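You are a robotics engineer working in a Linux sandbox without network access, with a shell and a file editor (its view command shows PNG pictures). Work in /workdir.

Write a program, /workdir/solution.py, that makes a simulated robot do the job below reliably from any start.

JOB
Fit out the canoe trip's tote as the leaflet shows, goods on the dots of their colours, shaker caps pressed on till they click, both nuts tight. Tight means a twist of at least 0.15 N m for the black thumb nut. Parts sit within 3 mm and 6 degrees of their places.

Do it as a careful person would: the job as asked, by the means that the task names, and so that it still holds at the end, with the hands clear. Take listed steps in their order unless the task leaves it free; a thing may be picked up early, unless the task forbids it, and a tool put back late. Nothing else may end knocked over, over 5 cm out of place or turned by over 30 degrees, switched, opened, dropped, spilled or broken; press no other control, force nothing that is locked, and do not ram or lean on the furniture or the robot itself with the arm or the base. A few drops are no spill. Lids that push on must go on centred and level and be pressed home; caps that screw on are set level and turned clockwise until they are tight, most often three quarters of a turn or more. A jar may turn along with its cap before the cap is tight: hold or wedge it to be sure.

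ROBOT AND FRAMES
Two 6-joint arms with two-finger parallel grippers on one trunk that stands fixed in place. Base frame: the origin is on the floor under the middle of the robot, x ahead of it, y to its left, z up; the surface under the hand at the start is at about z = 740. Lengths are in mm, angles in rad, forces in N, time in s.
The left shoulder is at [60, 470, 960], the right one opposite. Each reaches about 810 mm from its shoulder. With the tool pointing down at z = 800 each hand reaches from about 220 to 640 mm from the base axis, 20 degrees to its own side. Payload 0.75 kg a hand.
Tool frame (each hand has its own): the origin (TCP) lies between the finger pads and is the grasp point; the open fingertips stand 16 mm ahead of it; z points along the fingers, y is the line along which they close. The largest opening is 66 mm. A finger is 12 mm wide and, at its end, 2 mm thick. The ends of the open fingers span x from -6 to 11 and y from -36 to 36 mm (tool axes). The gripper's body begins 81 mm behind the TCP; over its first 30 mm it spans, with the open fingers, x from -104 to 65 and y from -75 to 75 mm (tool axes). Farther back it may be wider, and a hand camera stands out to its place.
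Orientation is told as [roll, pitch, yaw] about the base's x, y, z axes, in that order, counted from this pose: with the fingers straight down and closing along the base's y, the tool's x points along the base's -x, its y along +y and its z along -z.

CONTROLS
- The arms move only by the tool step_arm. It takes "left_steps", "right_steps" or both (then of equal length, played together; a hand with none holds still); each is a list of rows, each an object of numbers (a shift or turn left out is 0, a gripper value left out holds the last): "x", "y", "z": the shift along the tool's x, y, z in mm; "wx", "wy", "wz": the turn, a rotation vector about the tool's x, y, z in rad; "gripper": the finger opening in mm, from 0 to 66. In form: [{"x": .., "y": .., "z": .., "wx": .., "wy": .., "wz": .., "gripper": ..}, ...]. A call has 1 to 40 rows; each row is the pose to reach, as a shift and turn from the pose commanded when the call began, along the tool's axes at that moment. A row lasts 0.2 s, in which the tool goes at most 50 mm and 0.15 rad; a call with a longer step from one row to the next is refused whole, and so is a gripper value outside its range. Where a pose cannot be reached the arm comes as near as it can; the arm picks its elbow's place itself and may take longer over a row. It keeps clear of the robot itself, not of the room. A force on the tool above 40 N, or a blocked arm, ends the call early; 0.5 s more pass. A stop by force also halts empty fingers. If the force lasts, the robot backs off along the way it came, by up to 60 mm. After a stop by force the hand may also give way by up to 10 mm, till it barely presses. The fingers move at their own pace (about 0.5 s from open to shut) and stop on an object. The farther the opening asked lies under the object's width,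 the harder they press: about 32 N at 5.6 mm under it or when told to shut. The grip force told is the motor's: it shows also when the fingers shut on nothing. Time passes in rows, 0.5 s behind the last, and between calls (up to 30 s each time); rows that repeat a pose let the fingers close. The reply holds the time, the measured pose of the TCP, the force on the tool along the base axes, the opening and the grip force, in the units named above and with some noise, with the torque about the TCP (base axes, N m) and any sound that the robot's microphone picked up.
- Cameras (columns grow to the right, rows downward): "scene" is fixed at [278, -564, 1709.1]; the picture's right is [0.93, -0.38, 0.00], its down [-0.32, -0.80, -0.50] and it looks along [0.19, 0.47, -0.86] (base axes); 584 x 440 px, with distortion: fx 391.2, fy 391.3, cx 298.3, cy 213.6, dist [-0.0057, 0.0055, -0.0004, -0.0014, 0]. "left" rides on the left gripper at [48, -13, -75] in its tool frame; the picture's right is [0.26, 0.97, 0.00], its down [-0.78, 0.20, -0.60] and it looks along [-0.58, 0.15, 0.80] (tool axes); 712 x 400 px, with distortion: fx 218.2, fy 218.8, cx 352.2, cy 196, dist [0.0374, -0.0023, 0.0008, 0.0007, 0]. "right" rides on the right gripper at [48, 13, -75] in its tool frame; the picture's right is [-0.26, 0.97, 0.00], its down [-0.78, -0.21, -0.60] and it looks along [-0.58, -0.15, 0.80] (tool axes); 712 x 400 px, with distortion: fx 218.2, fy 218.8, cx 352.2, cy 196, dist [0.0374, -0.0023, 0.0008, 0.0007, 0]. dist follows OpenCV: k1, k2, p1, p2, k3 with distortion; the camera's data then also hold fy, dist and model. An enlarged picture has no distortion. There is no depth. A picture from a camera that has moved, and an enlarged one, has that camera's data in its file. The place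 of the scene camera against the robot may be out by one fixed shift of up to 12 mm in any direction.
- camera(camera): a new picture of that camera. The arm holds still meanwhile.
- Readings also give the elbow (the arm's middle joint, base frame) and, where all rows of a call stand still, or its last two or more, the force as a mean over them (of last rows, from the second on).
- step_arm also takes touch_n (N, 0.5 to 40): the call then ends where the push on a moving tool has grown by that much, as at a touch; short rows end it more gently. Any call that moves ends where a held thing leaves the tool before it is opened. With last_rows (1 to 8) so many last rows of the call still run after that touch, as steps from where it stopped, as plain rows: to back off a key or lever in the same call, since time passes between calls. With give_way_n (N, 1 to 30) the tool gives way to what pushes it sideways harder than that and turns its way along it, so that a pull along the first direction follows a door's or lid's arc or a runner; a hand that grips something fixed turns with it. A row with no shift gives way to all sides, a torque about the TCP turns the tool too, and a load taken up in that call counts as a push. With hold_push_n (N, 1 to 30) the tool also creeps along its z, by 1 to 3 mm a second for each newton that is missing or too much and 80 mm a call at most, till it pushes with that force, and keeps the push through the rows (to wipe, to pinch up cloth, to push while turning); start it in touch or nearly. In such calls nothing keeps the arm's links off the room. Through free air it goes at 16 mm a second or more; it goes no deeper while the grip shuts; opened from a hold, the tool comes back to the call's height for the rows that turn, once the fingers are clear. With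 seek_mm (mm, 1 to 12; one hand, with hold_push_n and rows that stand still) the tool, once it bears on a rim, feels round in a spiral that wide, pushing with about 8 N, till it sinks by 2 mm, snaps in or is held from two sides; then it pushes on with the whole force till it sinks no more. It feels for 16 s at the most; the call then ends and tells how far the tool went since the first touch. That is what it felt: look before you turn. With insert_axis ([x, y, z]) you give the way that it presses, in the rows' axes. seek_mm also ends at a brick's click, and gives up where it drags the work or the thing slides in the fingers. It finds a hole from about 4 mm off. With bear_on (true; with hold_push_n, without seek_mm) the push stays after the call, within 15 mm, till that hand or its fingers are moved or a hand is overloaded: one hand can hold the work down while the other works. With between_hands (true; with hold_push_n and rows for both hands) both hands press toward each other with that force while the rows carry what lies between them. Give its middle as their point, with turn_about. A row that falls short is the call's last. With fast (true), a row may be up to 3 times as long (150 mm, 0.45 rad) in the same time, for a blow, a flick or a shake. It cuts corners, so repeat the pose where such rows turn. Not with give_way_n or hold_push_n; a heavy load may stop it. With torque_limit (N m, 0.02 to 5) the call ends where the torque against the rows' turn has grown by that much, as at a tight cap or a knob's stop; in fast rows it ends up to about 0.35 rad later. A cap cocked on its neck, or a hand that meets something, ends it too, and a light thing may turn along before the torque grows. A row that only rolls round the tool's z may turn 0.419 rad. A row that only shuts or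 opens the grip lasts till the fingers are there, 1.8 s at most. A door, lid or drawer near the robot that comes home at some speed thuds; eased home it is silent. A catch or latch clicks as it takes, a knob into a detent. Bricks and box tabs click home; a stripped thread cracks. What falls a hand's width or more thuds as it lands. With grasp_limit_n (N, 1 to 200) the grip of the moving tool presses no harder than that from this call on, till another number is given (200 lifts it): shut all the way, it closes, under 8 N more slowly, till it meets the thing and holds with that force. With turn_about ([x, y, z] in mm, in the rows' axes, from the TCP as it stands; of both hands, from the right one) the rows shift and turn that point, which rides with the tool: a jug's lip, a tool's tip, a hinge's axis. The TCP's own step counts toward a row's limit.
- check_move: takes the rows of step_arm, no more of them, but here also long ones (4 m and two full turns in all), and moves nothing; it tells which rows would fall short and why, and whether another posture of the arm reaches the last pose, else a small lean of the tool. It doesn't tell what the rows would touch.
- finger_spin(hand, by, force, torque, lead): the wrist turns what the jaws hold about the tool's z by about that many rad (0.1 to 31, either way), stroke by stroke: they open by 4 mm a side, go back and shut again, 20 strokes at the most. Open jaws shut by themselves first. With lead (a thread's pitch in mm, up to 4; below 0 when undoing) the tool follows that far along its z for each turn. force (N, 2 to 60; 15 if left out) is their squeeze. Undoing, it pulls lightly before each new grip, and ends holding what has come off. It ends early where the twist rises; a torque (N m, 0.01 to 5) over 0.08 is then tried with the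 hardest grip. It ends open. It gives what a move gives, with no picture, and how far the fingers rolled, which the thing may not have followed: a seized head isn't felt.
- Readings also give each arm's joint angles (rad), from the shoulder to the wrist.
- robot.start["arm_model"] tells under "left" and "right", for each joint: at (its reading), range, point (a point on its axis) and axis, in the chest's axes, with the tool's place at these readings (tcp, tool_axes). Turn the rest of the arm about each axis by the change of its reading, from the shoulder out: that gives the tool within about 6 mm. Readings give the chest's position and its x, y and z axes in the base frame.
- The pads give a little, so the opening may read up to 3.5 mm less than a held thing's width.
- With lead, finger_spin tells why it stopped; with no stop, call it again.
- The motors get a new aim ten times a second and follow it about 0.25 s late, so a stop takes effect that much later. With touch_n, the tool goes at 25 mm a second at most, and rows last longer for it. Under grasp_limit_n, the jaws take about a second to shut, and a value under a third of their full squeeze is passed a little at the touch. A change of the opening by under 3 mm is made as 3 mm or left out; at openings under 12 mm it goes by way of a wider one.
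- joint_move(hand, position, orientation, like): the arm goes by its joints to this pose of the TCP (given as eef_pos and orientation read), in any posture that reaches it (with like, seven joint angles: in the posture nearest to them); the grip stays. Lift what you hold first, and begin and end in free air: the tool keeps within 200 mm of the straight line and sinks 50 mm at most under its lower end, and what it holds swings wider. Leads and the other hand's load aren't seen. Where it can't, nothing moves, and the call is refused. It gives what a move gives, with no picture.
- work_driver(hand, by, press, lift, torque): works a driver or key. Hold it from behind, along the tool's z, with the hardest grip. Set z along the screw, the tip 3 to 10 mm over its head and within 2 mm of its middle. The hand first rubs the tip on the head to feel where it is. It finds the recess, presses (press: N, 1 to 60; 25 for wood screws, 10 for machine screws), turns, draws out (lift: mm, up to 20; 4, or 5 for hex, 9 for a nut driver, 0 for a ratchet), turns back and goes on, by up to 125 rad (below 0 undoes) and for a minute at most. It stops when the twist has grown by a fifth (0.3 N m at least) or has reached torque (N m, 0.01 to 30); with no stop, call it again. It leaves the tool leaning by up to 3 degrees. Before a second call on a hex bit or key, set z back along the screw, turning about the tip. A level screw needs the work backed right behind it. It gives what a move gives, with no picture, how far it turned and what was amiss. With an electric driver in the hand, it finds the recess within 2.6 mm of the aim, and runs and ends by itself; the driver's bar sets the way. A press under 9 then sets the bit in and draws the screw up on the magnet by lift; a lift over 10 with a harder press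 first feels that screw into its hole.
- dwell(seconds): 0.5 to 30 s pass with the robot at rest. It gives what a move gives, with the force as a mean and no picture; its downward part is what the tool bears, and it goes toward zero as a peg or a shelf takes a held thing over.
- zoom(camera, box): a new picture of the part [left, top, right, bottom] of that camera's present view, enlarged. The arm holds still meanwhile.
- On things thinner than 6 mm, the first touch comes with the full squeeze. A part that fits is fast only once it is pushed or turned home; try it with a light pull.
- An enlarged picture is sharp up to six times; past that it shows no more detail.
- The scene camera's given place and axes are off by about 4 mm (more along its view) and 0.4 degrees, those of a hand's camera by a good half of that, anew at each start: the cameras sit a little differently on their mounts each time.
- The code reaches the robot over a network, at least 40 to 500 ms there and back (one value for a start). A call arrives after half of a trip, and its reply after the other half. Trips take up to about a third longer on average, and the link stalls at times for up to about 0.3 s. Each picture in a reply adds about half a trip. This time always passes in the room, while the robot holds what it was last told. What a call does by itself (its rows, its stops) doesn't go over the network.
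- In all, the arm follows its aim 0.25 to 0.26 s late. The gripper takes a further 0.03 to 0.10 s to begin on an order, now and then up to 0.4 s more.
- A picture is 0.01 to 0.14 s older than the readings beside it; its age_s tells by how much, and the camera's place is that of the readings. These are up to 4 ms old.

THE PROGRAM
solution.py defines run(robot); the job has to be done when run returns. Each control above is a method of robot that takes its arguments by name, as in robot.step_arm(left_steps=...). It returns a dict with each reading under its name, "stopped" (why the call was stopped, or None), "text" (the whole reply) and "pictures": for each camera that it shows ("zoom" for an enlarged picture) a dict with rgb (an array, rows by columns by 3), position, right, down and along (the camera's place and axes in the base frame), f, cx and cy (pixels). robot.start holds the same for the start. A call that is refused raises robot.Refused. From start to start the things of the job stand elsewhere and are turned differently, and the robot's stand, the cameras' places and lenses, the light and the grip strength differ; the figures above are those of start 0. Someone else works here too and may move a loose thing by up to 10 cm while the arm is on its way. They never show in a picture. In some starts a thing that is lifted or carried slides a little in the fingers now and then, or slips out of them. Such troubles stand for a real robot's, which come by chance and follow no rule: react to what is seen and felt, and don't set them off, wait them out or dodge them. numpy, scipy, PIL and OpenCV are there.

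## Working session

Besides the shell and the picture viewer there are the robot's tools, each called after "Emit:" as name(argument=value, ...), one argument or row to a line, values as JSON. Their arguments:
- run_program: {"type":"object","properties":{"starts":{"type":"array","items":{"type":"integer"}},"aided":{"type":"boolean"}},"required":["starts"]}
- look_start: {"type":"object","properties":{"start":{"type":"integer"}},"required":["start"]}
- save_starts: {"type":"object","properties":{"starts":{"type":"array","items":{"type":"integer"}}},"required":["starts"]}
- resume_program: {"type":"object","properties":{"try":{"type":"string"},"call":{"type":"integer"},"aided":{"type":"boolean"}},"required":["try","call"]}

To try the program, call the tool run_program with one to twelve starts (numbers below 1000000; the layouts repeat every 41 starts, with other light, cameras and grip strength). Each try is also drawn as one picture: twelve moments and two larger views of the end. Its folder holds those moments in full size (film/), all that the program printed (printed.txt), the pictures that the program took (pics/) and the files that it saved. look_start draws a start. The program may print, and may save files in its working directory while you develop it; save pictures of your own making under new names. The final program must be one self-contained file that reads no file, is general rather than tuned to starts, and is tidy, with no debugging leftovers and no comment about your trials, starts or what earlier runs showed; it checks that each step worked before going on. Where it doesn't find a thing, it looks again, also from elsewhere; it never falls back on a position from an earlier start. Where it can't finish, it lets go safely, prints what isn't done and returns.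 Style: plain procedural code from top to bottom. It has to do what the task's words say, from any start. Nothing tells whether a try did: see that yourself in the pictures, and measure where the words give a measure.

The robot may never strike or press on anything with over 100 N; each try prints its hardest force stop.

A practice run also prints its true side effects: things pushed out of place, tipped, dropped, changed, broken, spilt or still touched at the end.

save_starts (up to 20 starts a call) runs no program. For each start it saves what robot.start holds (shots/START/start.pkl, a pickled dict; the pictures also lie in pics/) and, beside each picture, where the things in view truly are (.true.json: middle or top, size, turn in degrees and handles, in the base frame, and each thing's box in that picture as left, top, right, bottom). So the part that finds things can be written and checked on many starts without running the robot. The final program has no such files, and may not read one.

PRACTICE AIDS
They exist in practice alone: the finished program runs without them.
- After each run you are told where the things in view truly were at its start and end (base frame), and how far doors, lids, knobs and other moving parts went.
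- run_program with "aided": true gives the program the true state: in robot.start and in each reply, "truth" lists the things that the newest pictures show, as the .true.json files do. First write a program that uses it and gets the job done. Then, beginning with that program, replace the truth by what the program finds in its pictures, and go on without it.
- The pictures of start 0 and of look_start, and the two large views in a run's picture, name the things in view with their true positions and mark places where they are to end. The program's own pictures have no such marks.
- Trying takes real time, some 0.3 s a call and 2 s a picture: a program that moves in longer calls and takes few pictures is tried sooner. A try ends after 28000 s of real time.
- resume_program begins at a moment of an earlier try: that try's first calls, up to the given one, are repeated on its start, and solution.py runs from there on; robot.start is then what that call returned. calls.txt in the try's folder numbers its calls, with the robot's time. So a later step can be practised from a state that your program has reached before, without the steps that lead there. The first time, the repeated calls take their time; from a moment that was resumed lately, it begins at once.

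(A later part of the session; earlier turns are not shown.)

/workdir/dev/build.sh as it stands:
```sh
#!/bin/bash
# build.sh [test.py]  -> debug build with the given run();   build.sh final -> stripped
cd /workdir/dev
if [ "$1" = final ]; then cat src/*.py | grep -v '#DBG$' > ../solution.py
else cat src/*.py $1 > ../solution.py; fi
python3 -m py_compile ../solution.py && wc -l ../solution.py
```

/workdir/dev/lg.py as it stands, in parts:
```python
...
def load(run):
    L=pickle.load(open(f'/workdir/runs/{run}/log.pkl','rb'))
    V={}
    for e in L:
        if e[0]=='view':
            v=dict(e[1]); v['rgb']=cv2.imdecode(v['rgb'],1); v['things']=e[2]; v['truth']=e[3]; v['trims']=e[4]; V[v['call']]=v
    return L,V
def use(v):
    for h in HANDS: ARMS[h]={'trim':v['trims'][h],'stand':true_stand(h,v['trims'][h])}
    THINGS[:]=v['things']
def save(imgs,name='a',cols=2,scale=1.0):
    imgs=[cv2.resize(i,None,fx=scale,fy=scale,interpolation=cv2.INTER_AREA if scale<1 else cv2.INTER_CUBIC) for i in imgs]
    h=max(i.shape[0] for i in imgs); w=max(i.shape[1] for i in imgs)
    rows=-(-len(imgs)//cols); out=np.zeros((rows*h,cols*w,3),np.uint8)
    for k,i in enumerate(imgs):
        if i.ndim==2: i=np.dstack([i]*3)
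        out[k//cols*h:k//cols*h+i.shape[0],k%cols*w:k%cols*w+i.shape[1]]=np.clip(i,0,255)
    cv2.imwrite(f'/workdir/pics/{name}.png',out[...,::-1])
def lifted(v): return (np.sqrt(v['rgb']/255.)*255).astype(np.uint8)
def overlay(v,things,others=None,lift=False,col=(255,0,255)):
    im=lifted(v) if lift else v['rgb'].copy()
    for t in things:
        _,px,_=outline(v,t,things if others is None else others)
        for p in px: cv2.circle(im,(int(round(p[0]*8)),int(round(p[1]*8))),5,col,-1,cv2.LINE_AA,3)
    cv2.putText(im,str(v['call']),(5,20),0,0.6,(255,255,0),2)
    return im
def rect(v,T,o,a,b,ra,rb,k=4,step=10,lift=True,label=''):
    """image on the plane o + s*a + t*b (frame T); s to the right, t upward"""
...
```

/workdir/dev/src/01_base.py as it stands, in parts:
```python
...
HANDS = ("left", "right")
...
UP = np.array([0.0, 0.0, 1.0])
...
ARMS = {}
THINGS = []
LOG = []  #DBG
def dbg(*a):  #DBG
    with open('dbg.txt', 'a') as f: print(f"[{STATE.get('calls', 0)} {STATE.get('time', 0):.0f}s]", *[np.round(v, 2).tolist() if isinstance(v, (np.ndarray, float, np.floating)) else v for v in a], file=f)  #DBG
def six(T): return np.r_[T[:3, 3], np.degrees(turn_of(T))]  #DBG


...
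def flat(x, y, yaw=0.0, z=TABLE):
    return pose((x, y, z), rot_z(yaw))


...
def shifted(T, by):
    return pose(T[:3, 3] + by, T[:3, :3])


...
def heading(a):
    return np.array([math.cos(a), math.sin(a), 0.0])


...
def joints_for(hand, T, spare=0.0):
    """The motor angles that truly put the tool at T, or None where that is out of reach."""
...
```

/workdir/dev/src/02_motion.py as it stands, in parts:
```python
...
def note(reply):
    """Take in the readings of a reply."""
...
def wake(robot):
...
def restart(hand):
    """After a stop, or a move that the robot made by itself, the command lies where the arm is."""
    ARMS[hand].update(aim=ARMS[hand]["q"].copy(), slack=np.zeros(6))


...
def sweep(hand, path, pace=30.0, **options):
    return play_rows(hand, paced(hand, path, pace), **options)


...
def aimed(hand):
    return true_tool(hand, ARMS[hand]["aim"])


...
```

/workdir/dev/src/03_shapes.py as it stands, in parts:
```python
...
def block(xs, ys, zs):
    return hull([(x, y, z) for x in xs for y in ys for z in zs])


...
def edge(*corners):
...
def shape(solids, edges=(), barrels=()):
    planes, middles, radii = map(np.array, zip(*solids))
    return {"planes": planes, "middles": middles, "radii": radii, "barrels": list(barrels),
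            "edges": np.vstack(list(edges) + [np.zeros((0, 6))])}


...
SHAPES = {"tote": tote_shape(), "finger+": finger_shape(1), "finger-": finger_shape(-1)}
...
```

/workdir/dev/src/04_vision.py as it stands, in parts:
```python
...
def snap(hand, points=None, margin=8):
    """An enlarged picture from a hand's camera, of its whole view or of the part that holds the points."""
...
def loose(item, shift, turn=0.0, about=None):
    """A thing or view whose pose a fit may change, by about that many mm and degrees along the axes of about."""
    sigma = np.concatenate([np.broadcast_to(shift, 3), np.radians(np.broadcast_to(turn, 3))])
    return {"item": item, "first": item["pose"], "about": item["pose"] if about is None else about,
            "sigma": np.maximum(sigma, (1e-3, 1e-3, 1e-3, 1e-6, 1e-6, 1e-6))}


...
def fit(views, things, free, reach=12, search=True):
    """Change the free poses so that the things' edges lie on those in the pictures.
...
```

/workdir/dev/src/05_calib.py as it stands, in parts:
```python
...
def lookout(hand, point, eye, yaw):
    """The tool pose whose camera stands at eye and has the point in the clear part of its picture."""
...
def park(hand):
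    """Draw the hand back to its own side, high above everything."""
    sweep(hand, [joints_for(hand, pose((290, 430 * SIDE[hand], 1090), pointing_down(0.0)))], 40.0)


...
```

View /workdir/pics/a.png

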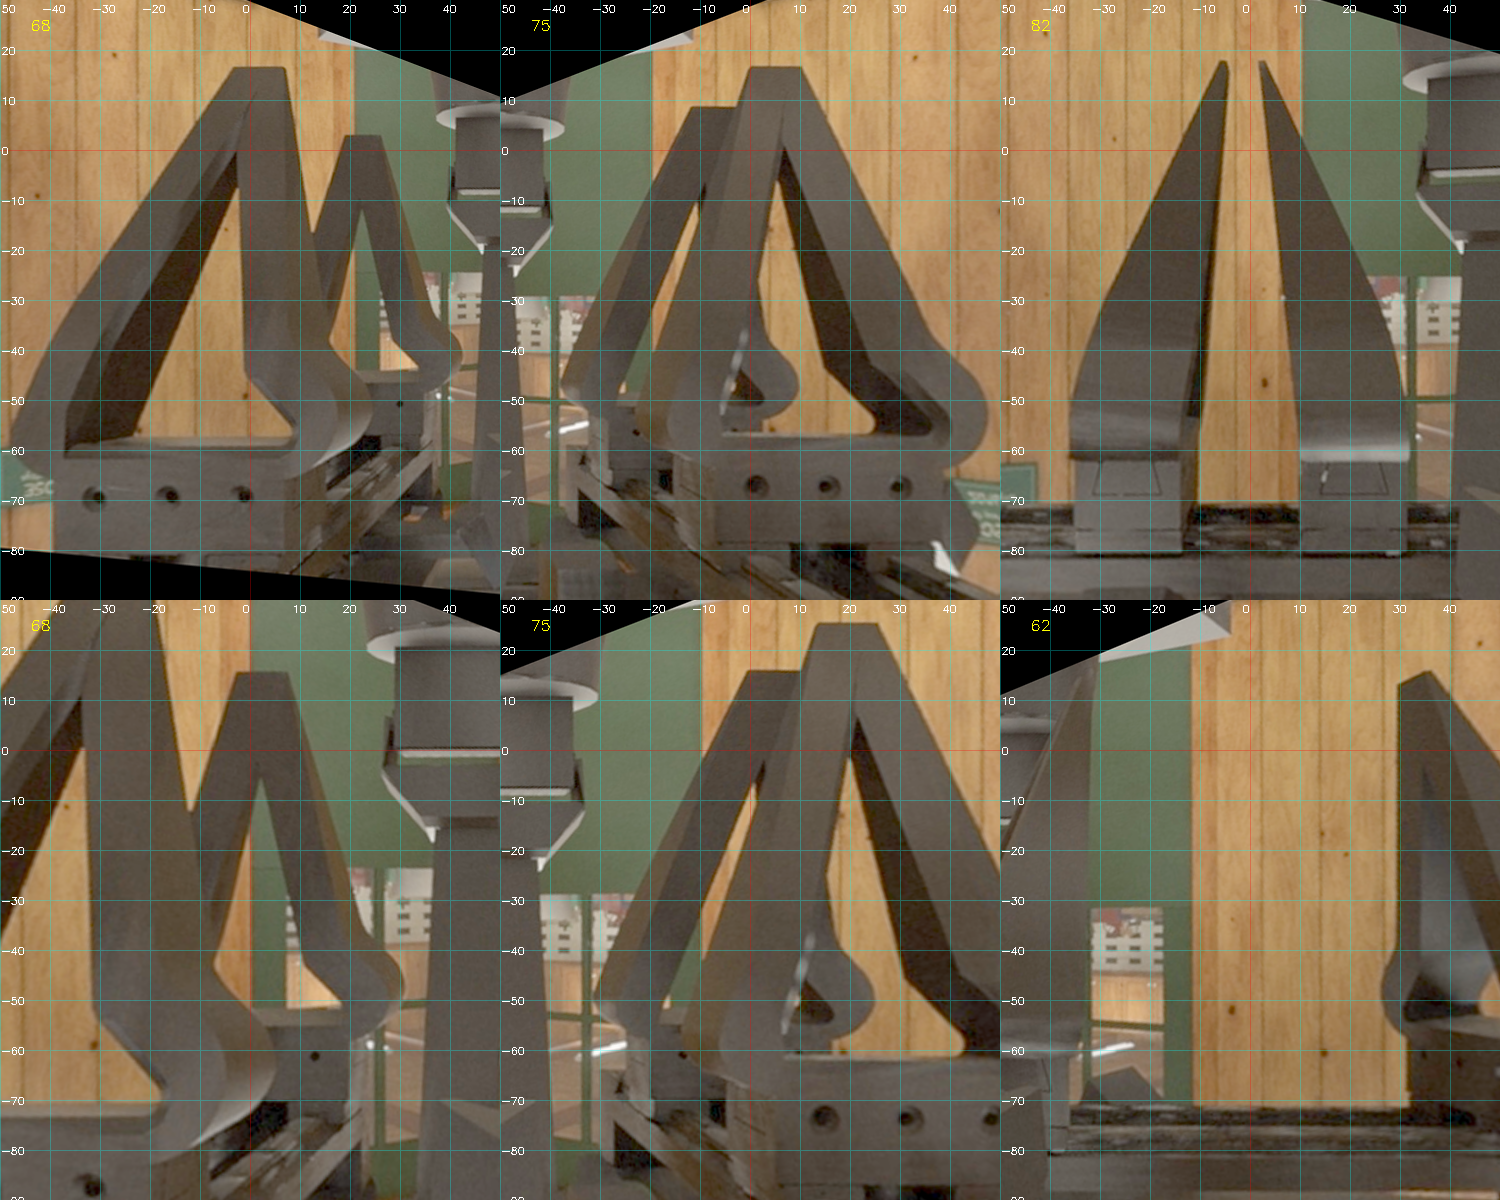

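```bash
cd /workdir/dev; python3 - <<'EOF'
from lg import *
L,V=load('011_start0')
oth={e[1]:e for e in L if e[0]=='other'}
ims=[]
X,Y,Z=np.eye(3)
ims.append(rect(V[70],oth[70][2],(0,0,0),X,Z,(-130,130),(-260,0),2.6,label=' xz'))
ims.append(rect(V[77],oth[77][2],(0,0,0),X,Z,(-130,130),(-260,0),2.6,label=' xz'))
ims.append(rect(V[84],oth[84][2],(0,0,0),Y,Z,(-130,130),(-260,0),2.6,label=' yz'))
ims.append(rect(V[64],oth[64][2],(0,0,0),Y,Z,(-130,130),(-260,0),2.6,label=' yz'))
save(ims,'a',2)
EOF
```

```text
(no output)
```

View /workdir/pics/a.png

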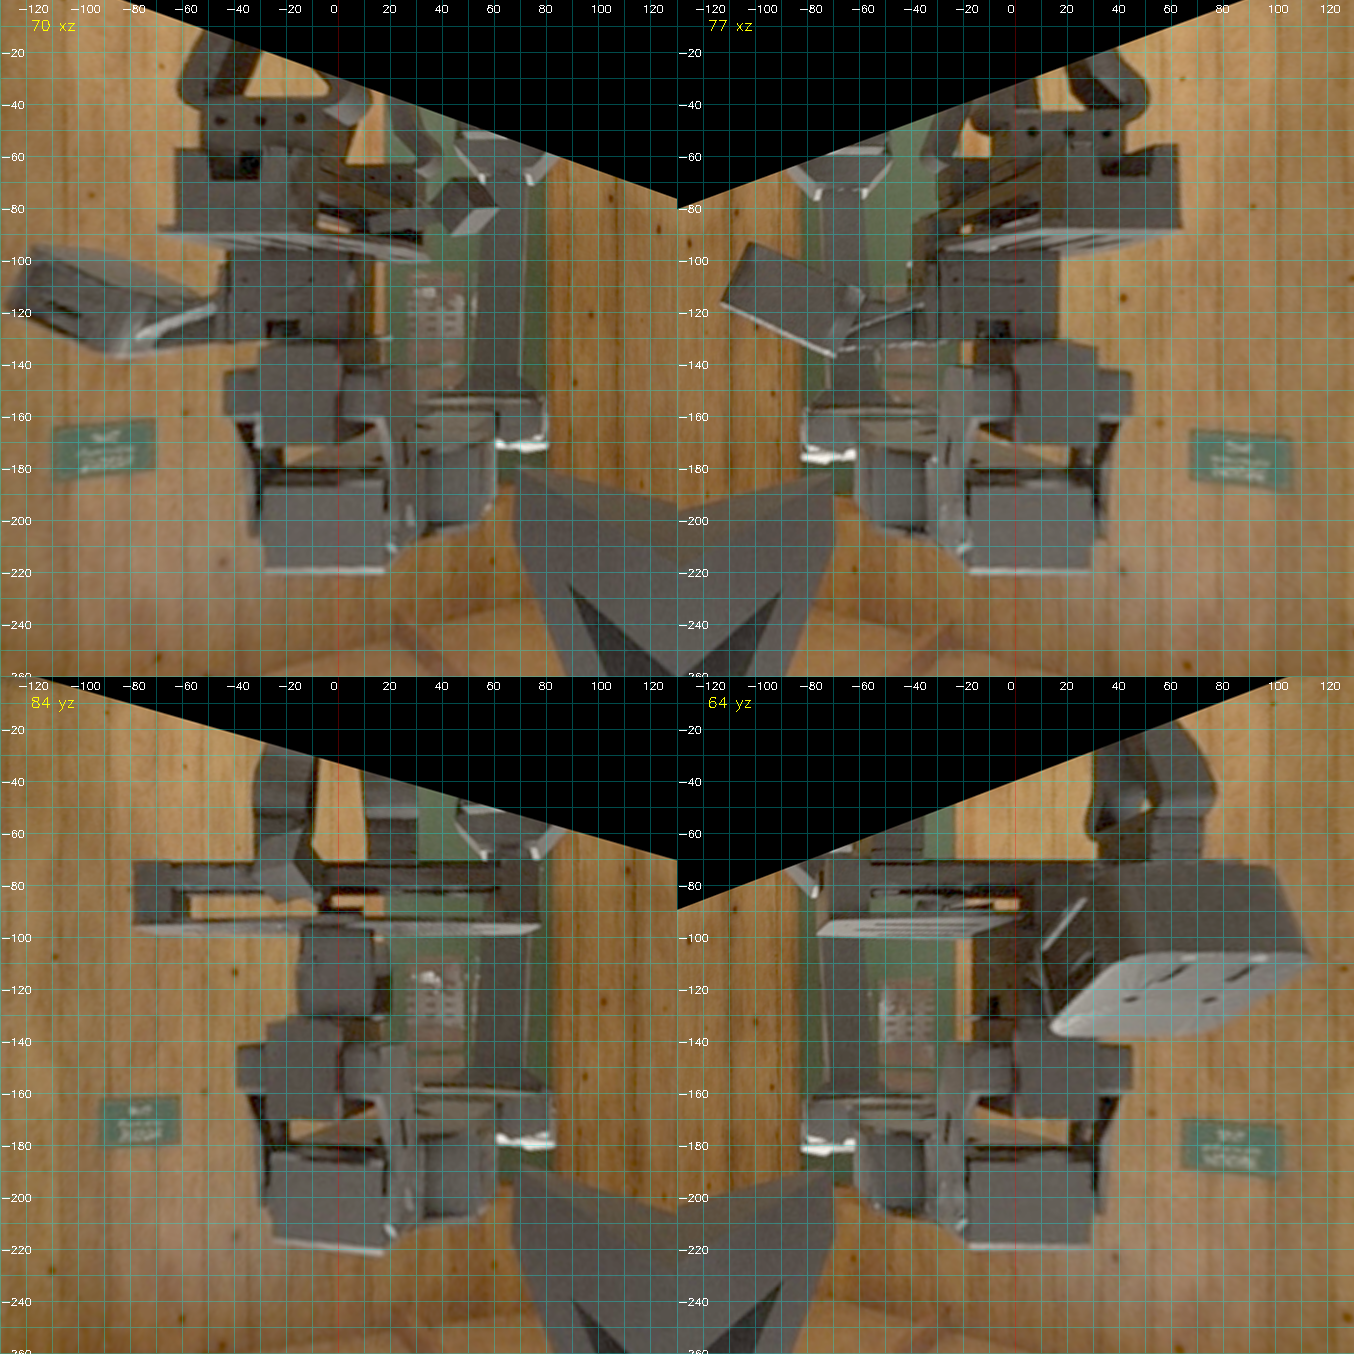

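```bash
cd /workdir/dev; python3 - <<'EOF'
from lg import *
L,V=load('011_start0')
save([lifted(V[c]) for c in (90,92,94,96,98,100)],'a',2)
EOF
```

```text
(no output)
```

View /workdir/pics/a.png

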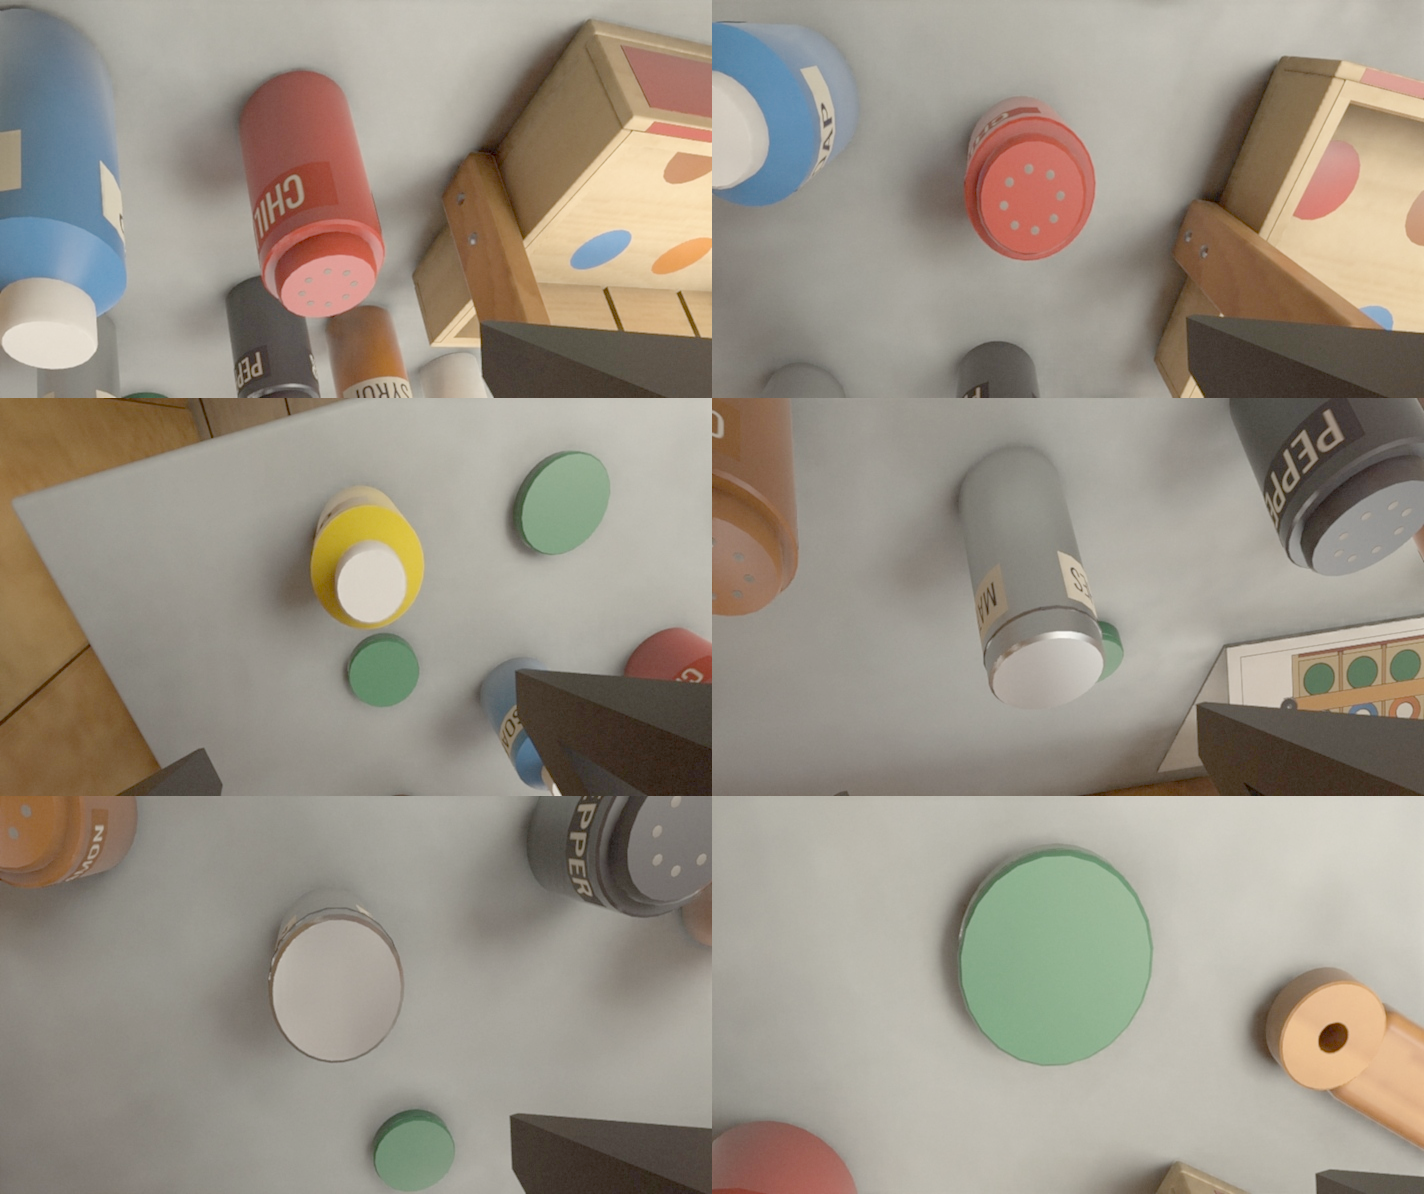

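```bash
cd /workdir/dev; cat > ulib.py <<'EOF'


def restore(robot, path):
    wake(robot)
    arms, things = pickle.load(open(path, 'rb'))[:2]
    for h in HANDS:
        for k in ('trim', 'stand', 'bias', 'looks', 'held'): ARMS[h][k] = arms[h][k]
    THINGS[:] = things
    note(robot.start)
    for h in HANDS: restart(h)


def look_from(hand, point, dist, az, el, half, roll=0.0, top=1000):
    point = np.array(point, float)
    eye = point + dist * (-math.cos(el) * heading(az) + math.sin(el) * UP)
    T = lookout(hand, point, eye, az + roll)
    q = joints_for(hand, T)
    if q is None:
        dbg('no reach', hand, point, az, el); return
    up = joints_for(hand, shifted(T, (0, 0, max(0, top - T[2, 3]))))
    cur = aimed(hand)
    up0 = joints_for(hand, shifted(cur, (0, 0, max(0, top - cur[2, 3]))), -0.1)
    sweep(hand, [u for u in (up0, up, q) if u is not None], 40.0)
    v = snap(hand, None if half is None else [point + np.array(half) * np.array((a, b, c)) for a in (-1, 1) for b in (-1, 1) for c in (-1, 1)], 0)
    dbg('view', v['call'], hand, point, az, el)
    return v
EOF
cat > u3.py <<'EOF'


def run(robot):
    restore(robot, '/workdir/runs/011_start0/state.pkl')
    try:
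        look_from('left', (470, 280, 780), 300, -1.3, 0.9, (140, 70, 30))
        look_from('left', (470, 340, 780), 230, -1.0, 0.6, (70, 10, 35))
        look_from('left', (470, 280, 780), 300, 0.0, 1.0, (140, 70, 30))
        look_from('left', (470, 280, 780), 300, -0.4, 1.45, (140, 70, 30))
        look_from('left', (400, 220, 780), 220, 0.7, 1.0, (70, 10, 35))
        look_from('left', (540, 130, 745), 300, -0.7, 1.3, 80)
        look_from('left', (500, 520, 740), 400, 0.0, 1.3, None)
        look_from('left', (300, 400, 740), 350, 0.0, 1.5, None)
        look_from('left', (340, 125, 748), 200, -0.7, 1.4, 30)
        look_from('left', (340, 125, 748), 220, -1.2, 0.9, 30)
        look_from('left', (750, 0, 850), 450, -0.3, 0.7, None)
        park('left')
        look_from('right', (750, -200, 800), 450, 0.3, 0.8, None)
        look_from('right', (336, -17, 748), 350, 1.3, 1.2, (30, 170, 10))
        park('right')
    finally:
        pickle.dump(LOG, open('log.pkl', 'wb'))
EOF
./build.sh "ulib.py u3.py"
```

```text
900 ../solution.py
```

Emit:
resume_program(
  try="011_start0",
  call=101,
  aided=true,
)

```text
start 0: the program ran to its end; ended at 221 s after 28 calls; force stops 0; side effects: none; picture: runs/012_start0/film.png
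truly, at the start (base frame, mm): plywood tote middle [449.0, -35.0, 828.0], turned -88.0 degrees; long divider middle [470.0, 220.0, 778.0], turned 0.0 degrees; short divider middle [470.0, 260.0, 778.0], turned 0.0 degrees; short divider middle [470.0, 300.0, 778.0], turned 0.0 degrees; short divider middle [470.0, 340.0, 778.0], turned 0.0 degrees; salt shaker middle [632.0, -78.0, 782.0], turned 179.0 degrees; pepper shaker middle [556.0, -261.0, 782.0], turned -3.0 degrees; cinnamon shaker middle [535.0, -472.0, 782.0], turned 107.0 degrees; chili shaker middle [440.0, -276.0, 782.0], turned 156.0 degrees; oil flask middle [320.0, -463.0, 797.0], turned 138.0 degrees; syrup flask middle [579.0, -185.0, 797.0], turned 107.0 degrees; soap flask middle [438.0, -375.0, 797.0], turned -18.0 degrees; match tin middle [593.0, -372.0, 787.0], turned -175.0 degrees; carrying bar middle [336.0, -17.0, 748.0], turned -92.0 degrees; shaker cap middle [347.0, -233.0, 747.0], turned 5.0 degrees; shaker cap middle [329.0, -352.0, 747.0], turned -74.0 degrees
truly, at the end (base frame, mm): plywood tote middle [449.0, -35.0, 828.0], turned -88.0 degrees; long divider middle [470.0, 220.0, 778.0], turned 0.0 degrees; short divider middle [470.0, 260.0, 778.0], turned 0.0 degrees; short divider middle [470.0, 300.0, 778.0], turned 0.0 degrees; short divider middle [470.0, 340.0, 778.0], turned 0.0 degrees; salt shaker middle [632.0, -78.0, 782.0], turned 179.0 degrees; pepper shaker middle [556.0, -261.0, 782.0], turned -3.0 degrees; cinnamon shaker middle [535.0, -472.0, 782.0], turned 107.0 degrees; chili shaker middle [440.0, -276.0, 782.0], turned 156.0 degrees; oil flask middle [320.0, -463.0, 797.0], turned 138.0 degrees; syrup flask middle [579.0, -185.0, 797.0], turned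 107.0 degrees; soap flask middle [438.0, -375.0, 797.0], turned -18.0 degrees; match tin middle [593.0, -372.0, 787.0], turned -175.0 degrees; carrying bar middle [336.0, -17.0, 748.0], turned -92.0 degrees; shaker cap middle [347.0, -233.0, 747.0], turned 5.0 degrees; shaker cap middle [329.0, -352.0, 747.0], turned -74.0 degrees
```

```bash
cd /workdir/dev; cat ../runs/012_start0/dbg.txt; python3 - <<'EOF'
from lg import *
L,V=load('012_start0')
print(list(V))
save([overlay(v,[],lift=True) for v in V.values()],'a',3,0.8)
for c,v in V.items():
    for t in v['truth'] or []:
        if not any(k in t['name'] for k in ('shaker','flask','tin','divider','tote')): print(c,t)
EOF
```

```text
[3 177s] view 3 left [470.0, 280.0, 780.0] -1.3 0.9
[5 179s] view 5 left [470.0, 340.0, 780.0] -1.0 0.6
[7 183s] view 7 left [470.0, 280.0, 780.0] 0.0 1.0
[9 186s] view 9 left [470.0, 280.0, 780.0] -0.4 1.45
[11 189s] view 11 left [400.0, 220.0, 780.0] 0.7 1.0
[13 194s] view 13 left [540.0, 130.0, 745.0] -0.7 1.3
[15 197s] view 15 left [500.0, 520.0, 740.0] 0.0 1.3
[17 199s] view 17 left [300.0, 400.0, 740.0] 0.0 1.5
[19 202s] view 19 left [340.0, 125.0, 748.0] -0.7 1.4
[21 206s] view 21 left [340.0, 125.0, 748.0] -1.2 0.9
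[23 210s] view 23 left [750.0, 0.0, 850.0] -0.3 0.7
[26 215s] view 26 right [750.0, -200.0, 800.0] 0.3 0.8
[28 218s] view 28 right [336.0, -17.0, 748.0] 1.3 1.2
[3, 5, 7, 9, 11, 13, 15, 17, 19, 21, 23, 26, 28]
3 {'name': 'carrying bar', 'centre': [336.0, -17.0, 748.0], 'size': [319.0, 26.0, 16.0], 'yaw': -92.0, 'tilt': 0, 'foot_top_z': [740.0, 756.0]}
5 {'name': 'carrying bar', 'centre': [336.0, -17.0, 748.0], 'size': [319.0, 26.0, 16.0], 'yaw': -92.0, 'tilt': 0, 'foot_top_z': [740.0, 756.0]}
7 {'name': 'carrying bar', 'centre': [336.0, -17.0, 748.0], 'size': [319.0, 26.0, 16.0], 'yaw': -92.0, 'tilt': 0, 'foot_top_z': [740.0, 756.0]}
9 {'name': 'carrying bar', 'centre': [336.0, -17.0, 748.0], 'size': [319.0, 26.0, 16.0], 'yaw': -92.0, 'tilt': 0, 'foot_top_z': [740.0, 756.0]}
11 {'name': 'carrying bar', 'centre': [336.0, -17.0, 748.0], 'size': [319.0, 26.0, 16.0], 'yaw': -92.0, 'tilt': 0, 'foot_top_z': [740.0, 756.0]}
13 {'name': 'carrying bar', 'centre': [336.0, -17.0, 748.0], 'size': [319.0, 26.0, 16.0], 'yaw': -92.0, 'tilt': 0, 'foot_top_z': [740.0, 756.0]}
15 {'name': 'carrying bar', 'centre': [336.0, -17.0, 748.0], 'size': [319.0, 26.0, 16.0], 'yaw': -92.0, 'tilt': 0, 'foot_top_z': [740.0, 756.0]}
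17 {'name': 'carrying bar', 'centre': [336.0, -17.0, 748.0], 'size': [319.0, 26.0, 16.0], 'yaw': -92.0, 'tilt': 0, 'foot_top_z': [740.0, 756.0]}
19 {'name': 'carrying bar', 'centre': [336.0, -17.0, 748.0], 'size': [319.0, 26.0, 16.0], 'yaw': -92.0, 'tilt': 0, 'foot_top_z': [740.0, 756.0]}
21 {'name': 'carrying bar', 'centre': [336.0, -17.0, 748.0], 'size': [319.0, 26.0, 16.0], 'yaw': -92.0, 'tilt': 0, 'foot_top_z': [740.0, 756.0]}
23 {'name': 'carrying bar', 'centre': [336.0, -17.0, 748.0], 'size': [319.0, 26.0, 16.0], 'yaw': -92.0, 'tilt': 0, 'foot_top_z': [740.0, 756.0]}
26 {'name': 'carrying bar', 'centre': [336.0, -17.0, 748.0], 'size': [319.0, 26.0, 16.0], 'yaw': -92.0, 'tilt': 0, 'foot_top_z': [740.0, 756.0]}
28 {'name': 'carrying bar', 'centre': [336.0, -17.0, 748.0], 'size': [319.0, 26.0, 16.0], 'yaw': -92.0, 'tilt': 0, 'foot_top_z': [740.0, 756.0]}
```

View /workdir/pics/a.png

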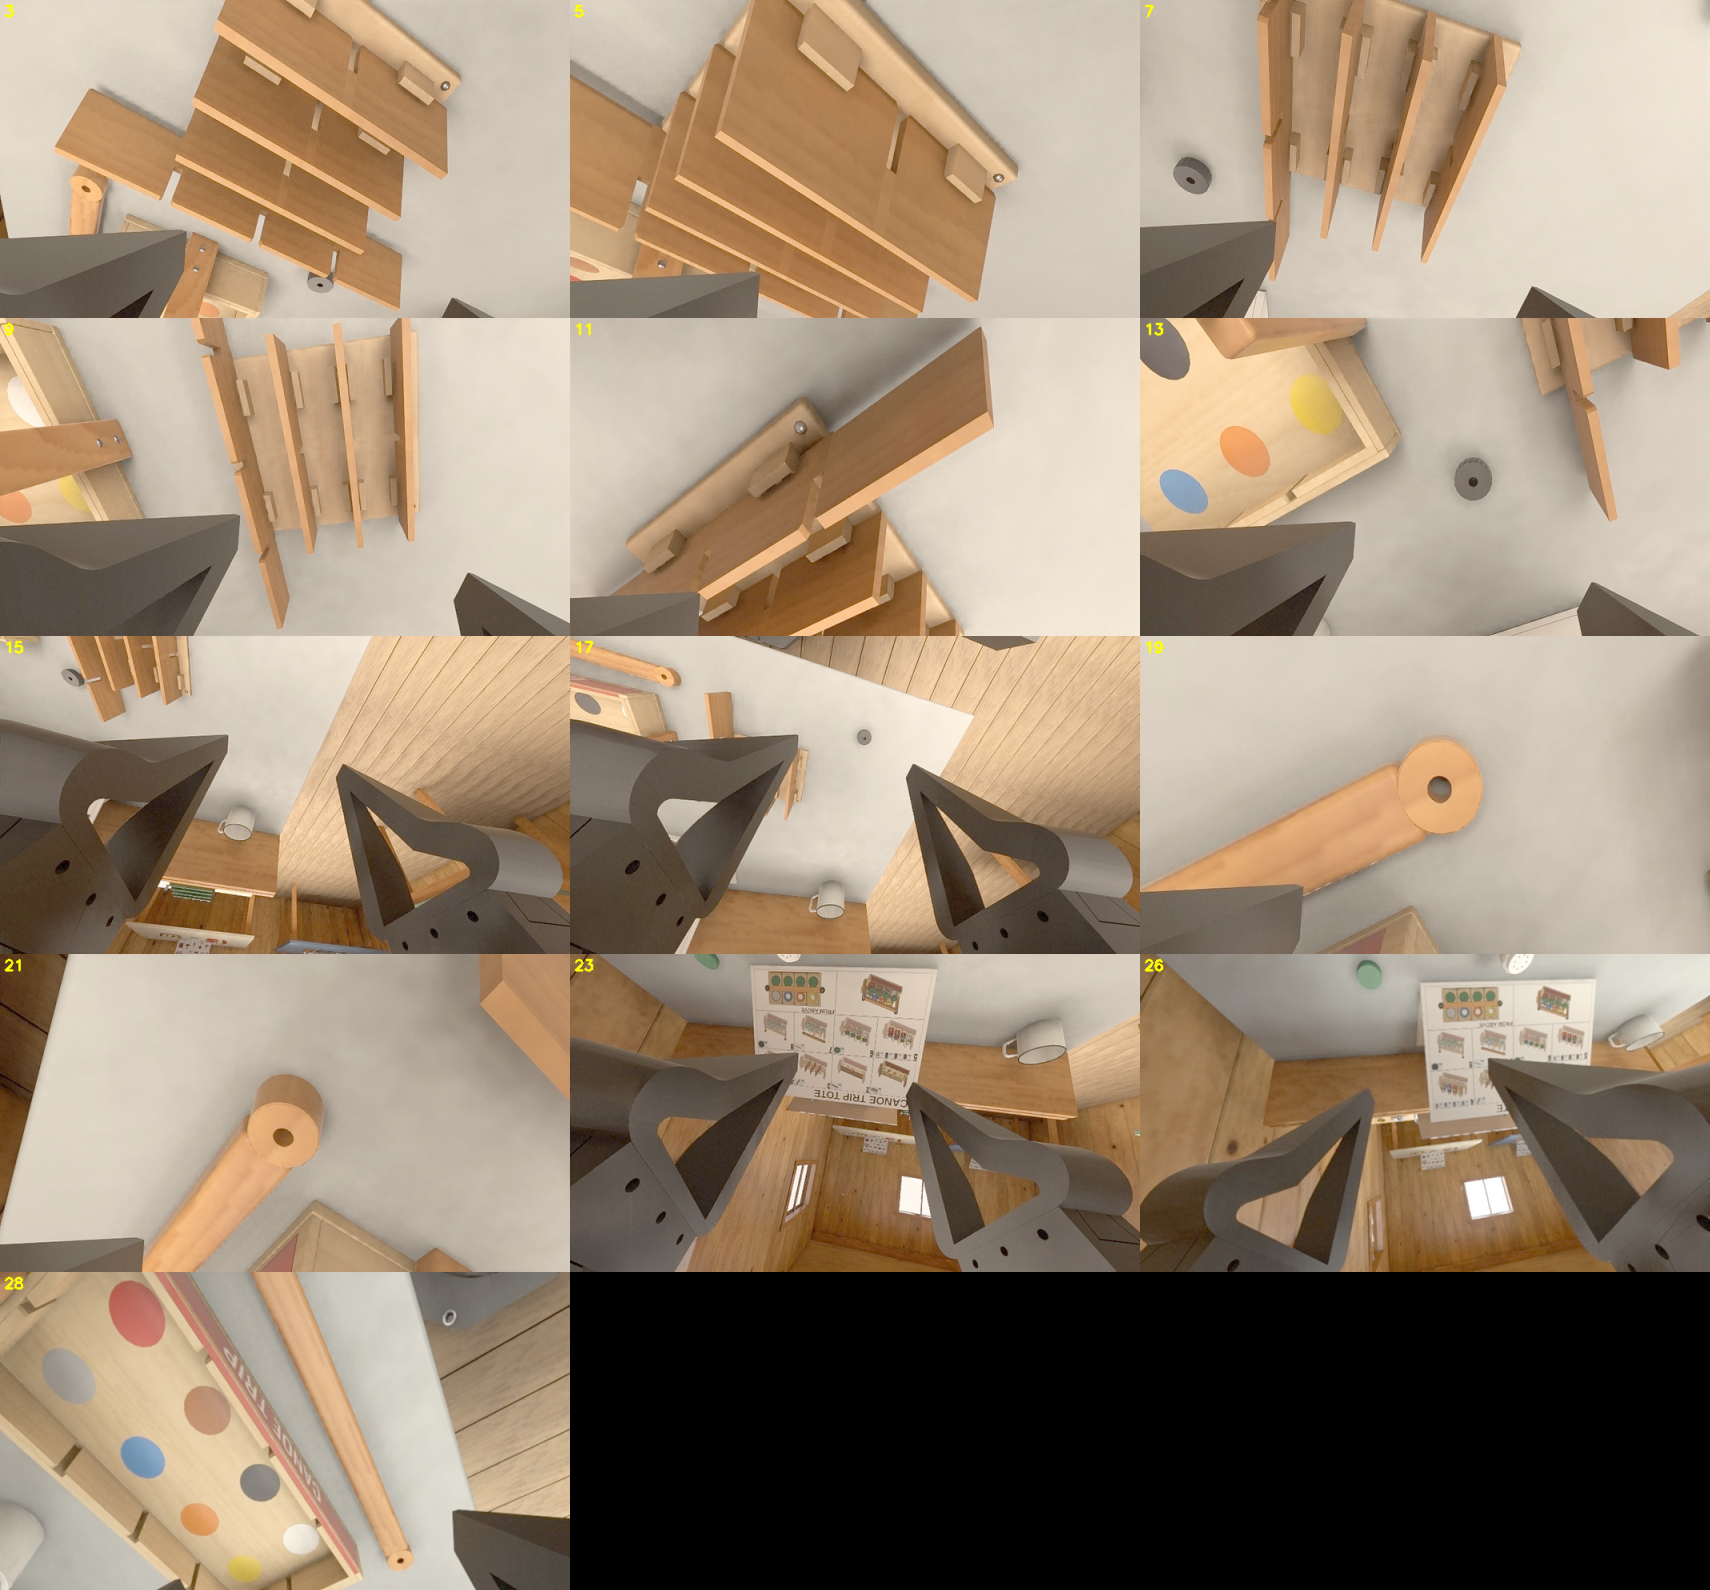

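```bash
cd /workdir/dev; python3 - <<'EOF'
from lg import *
L,V=load('012_start0')
X,Y,Z=np.eye(3)
ims=[]
# fit dividers roughly with a simple block model
for name,hl in (('long',134),('short',68)):
    e=[edge((-hl,s*2.5,60),(hl,s*2.5,60)) for s in (-1,1)]+[edge((u*hl,s*2.5,8),(u*hl,s*2.5,60)) for s in (-1,1) for u in (-1,1)]
    SHAPES[name]=shape([block((-hl,hl),(-2.5,2.5),(0,60))],e)
use(V[3])
ds=[{'kind':'long','pose':flat(470,220,0,748)}]+[{'kind':'short','pose':flat(470,y,0,748)} for y in (260,300,340)]
THINGS[:]=ds
base={'kind':'long','pose':flat(470,280)}
for d in ds: d['on']=base
vs=[V[c] for c in (3,5,7,9,11)]
fr=[loose(base,(4,4,2),(0.3,0.3,1))]+[loose(v,0.5,0.1) for v in vs]
print(fit(vs,ds,fr,reach=30)); print(fit(vs,ds,[loose(d,1,0.5) for d in ds]+[loose(v,0.5,0.1) for v in vs],reach=8))
for d in ds: print(six(d['pose']).round(2))
ims.append(rect(V[5],ds[3]['pose'],(0,2.5,0),X,Z,(-75,75),(-15,65),5.5))
ims.append(rect(V[3],ds[3]['pose'],(0,2.5,0),X,Z,(-75,75),(-15,65),5.5))
ims.append(rect(V[11],ds[0]['pose'],(0,-2.5,0),X,Z,(-140,10),(-15,65),5.5))
ims.append(rect(V[3],ds[0]['pose'],(0,2.5,0),X,Z,(-140,10),(-15,65),5.5))
ims.append(rect(V[9],ds[0]['pose'],(0,0,0),Y,X,(-20,135),(-60,60),5))
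ims.append(rect(V[9],ds[0]['pose'],(0,0,14),Y,X,(-20,135),(-60,60),5))
save(ims,'a',2)
EOF
```

```text
[(np.float32(0.84234047), 951), (np.float32(0.84866935), 712), (np.float32(0.8756928), 738), (np.float32(0.90716887), 749)]
[(np.float32(0.8170303), 951), (np.float32(0.89378124), 709), (np.float32(0.90506995), 736), (np.float32(0.9085031), 749)]
[ 4.6887e+02  2.1640e+02  7.4847e+02  2.8000e-01 -1.0000e-01 -6.6000e-01]
[ 4.7051e+02  2.5585e+02  7.4848e+02 -1.2000e-01 -9.0000e-02 -6.8000e-01]
[ 4.7099e+02  2.9584e+02  7.4849e+02 -3.0000e-02 -8.0000e-02 -7.0000e-01]
[ 4.7141e+02  3.3583e+02  7.4853e+02 -1.0000e-02 -1.0000e-01 -6.9000e-01]
```

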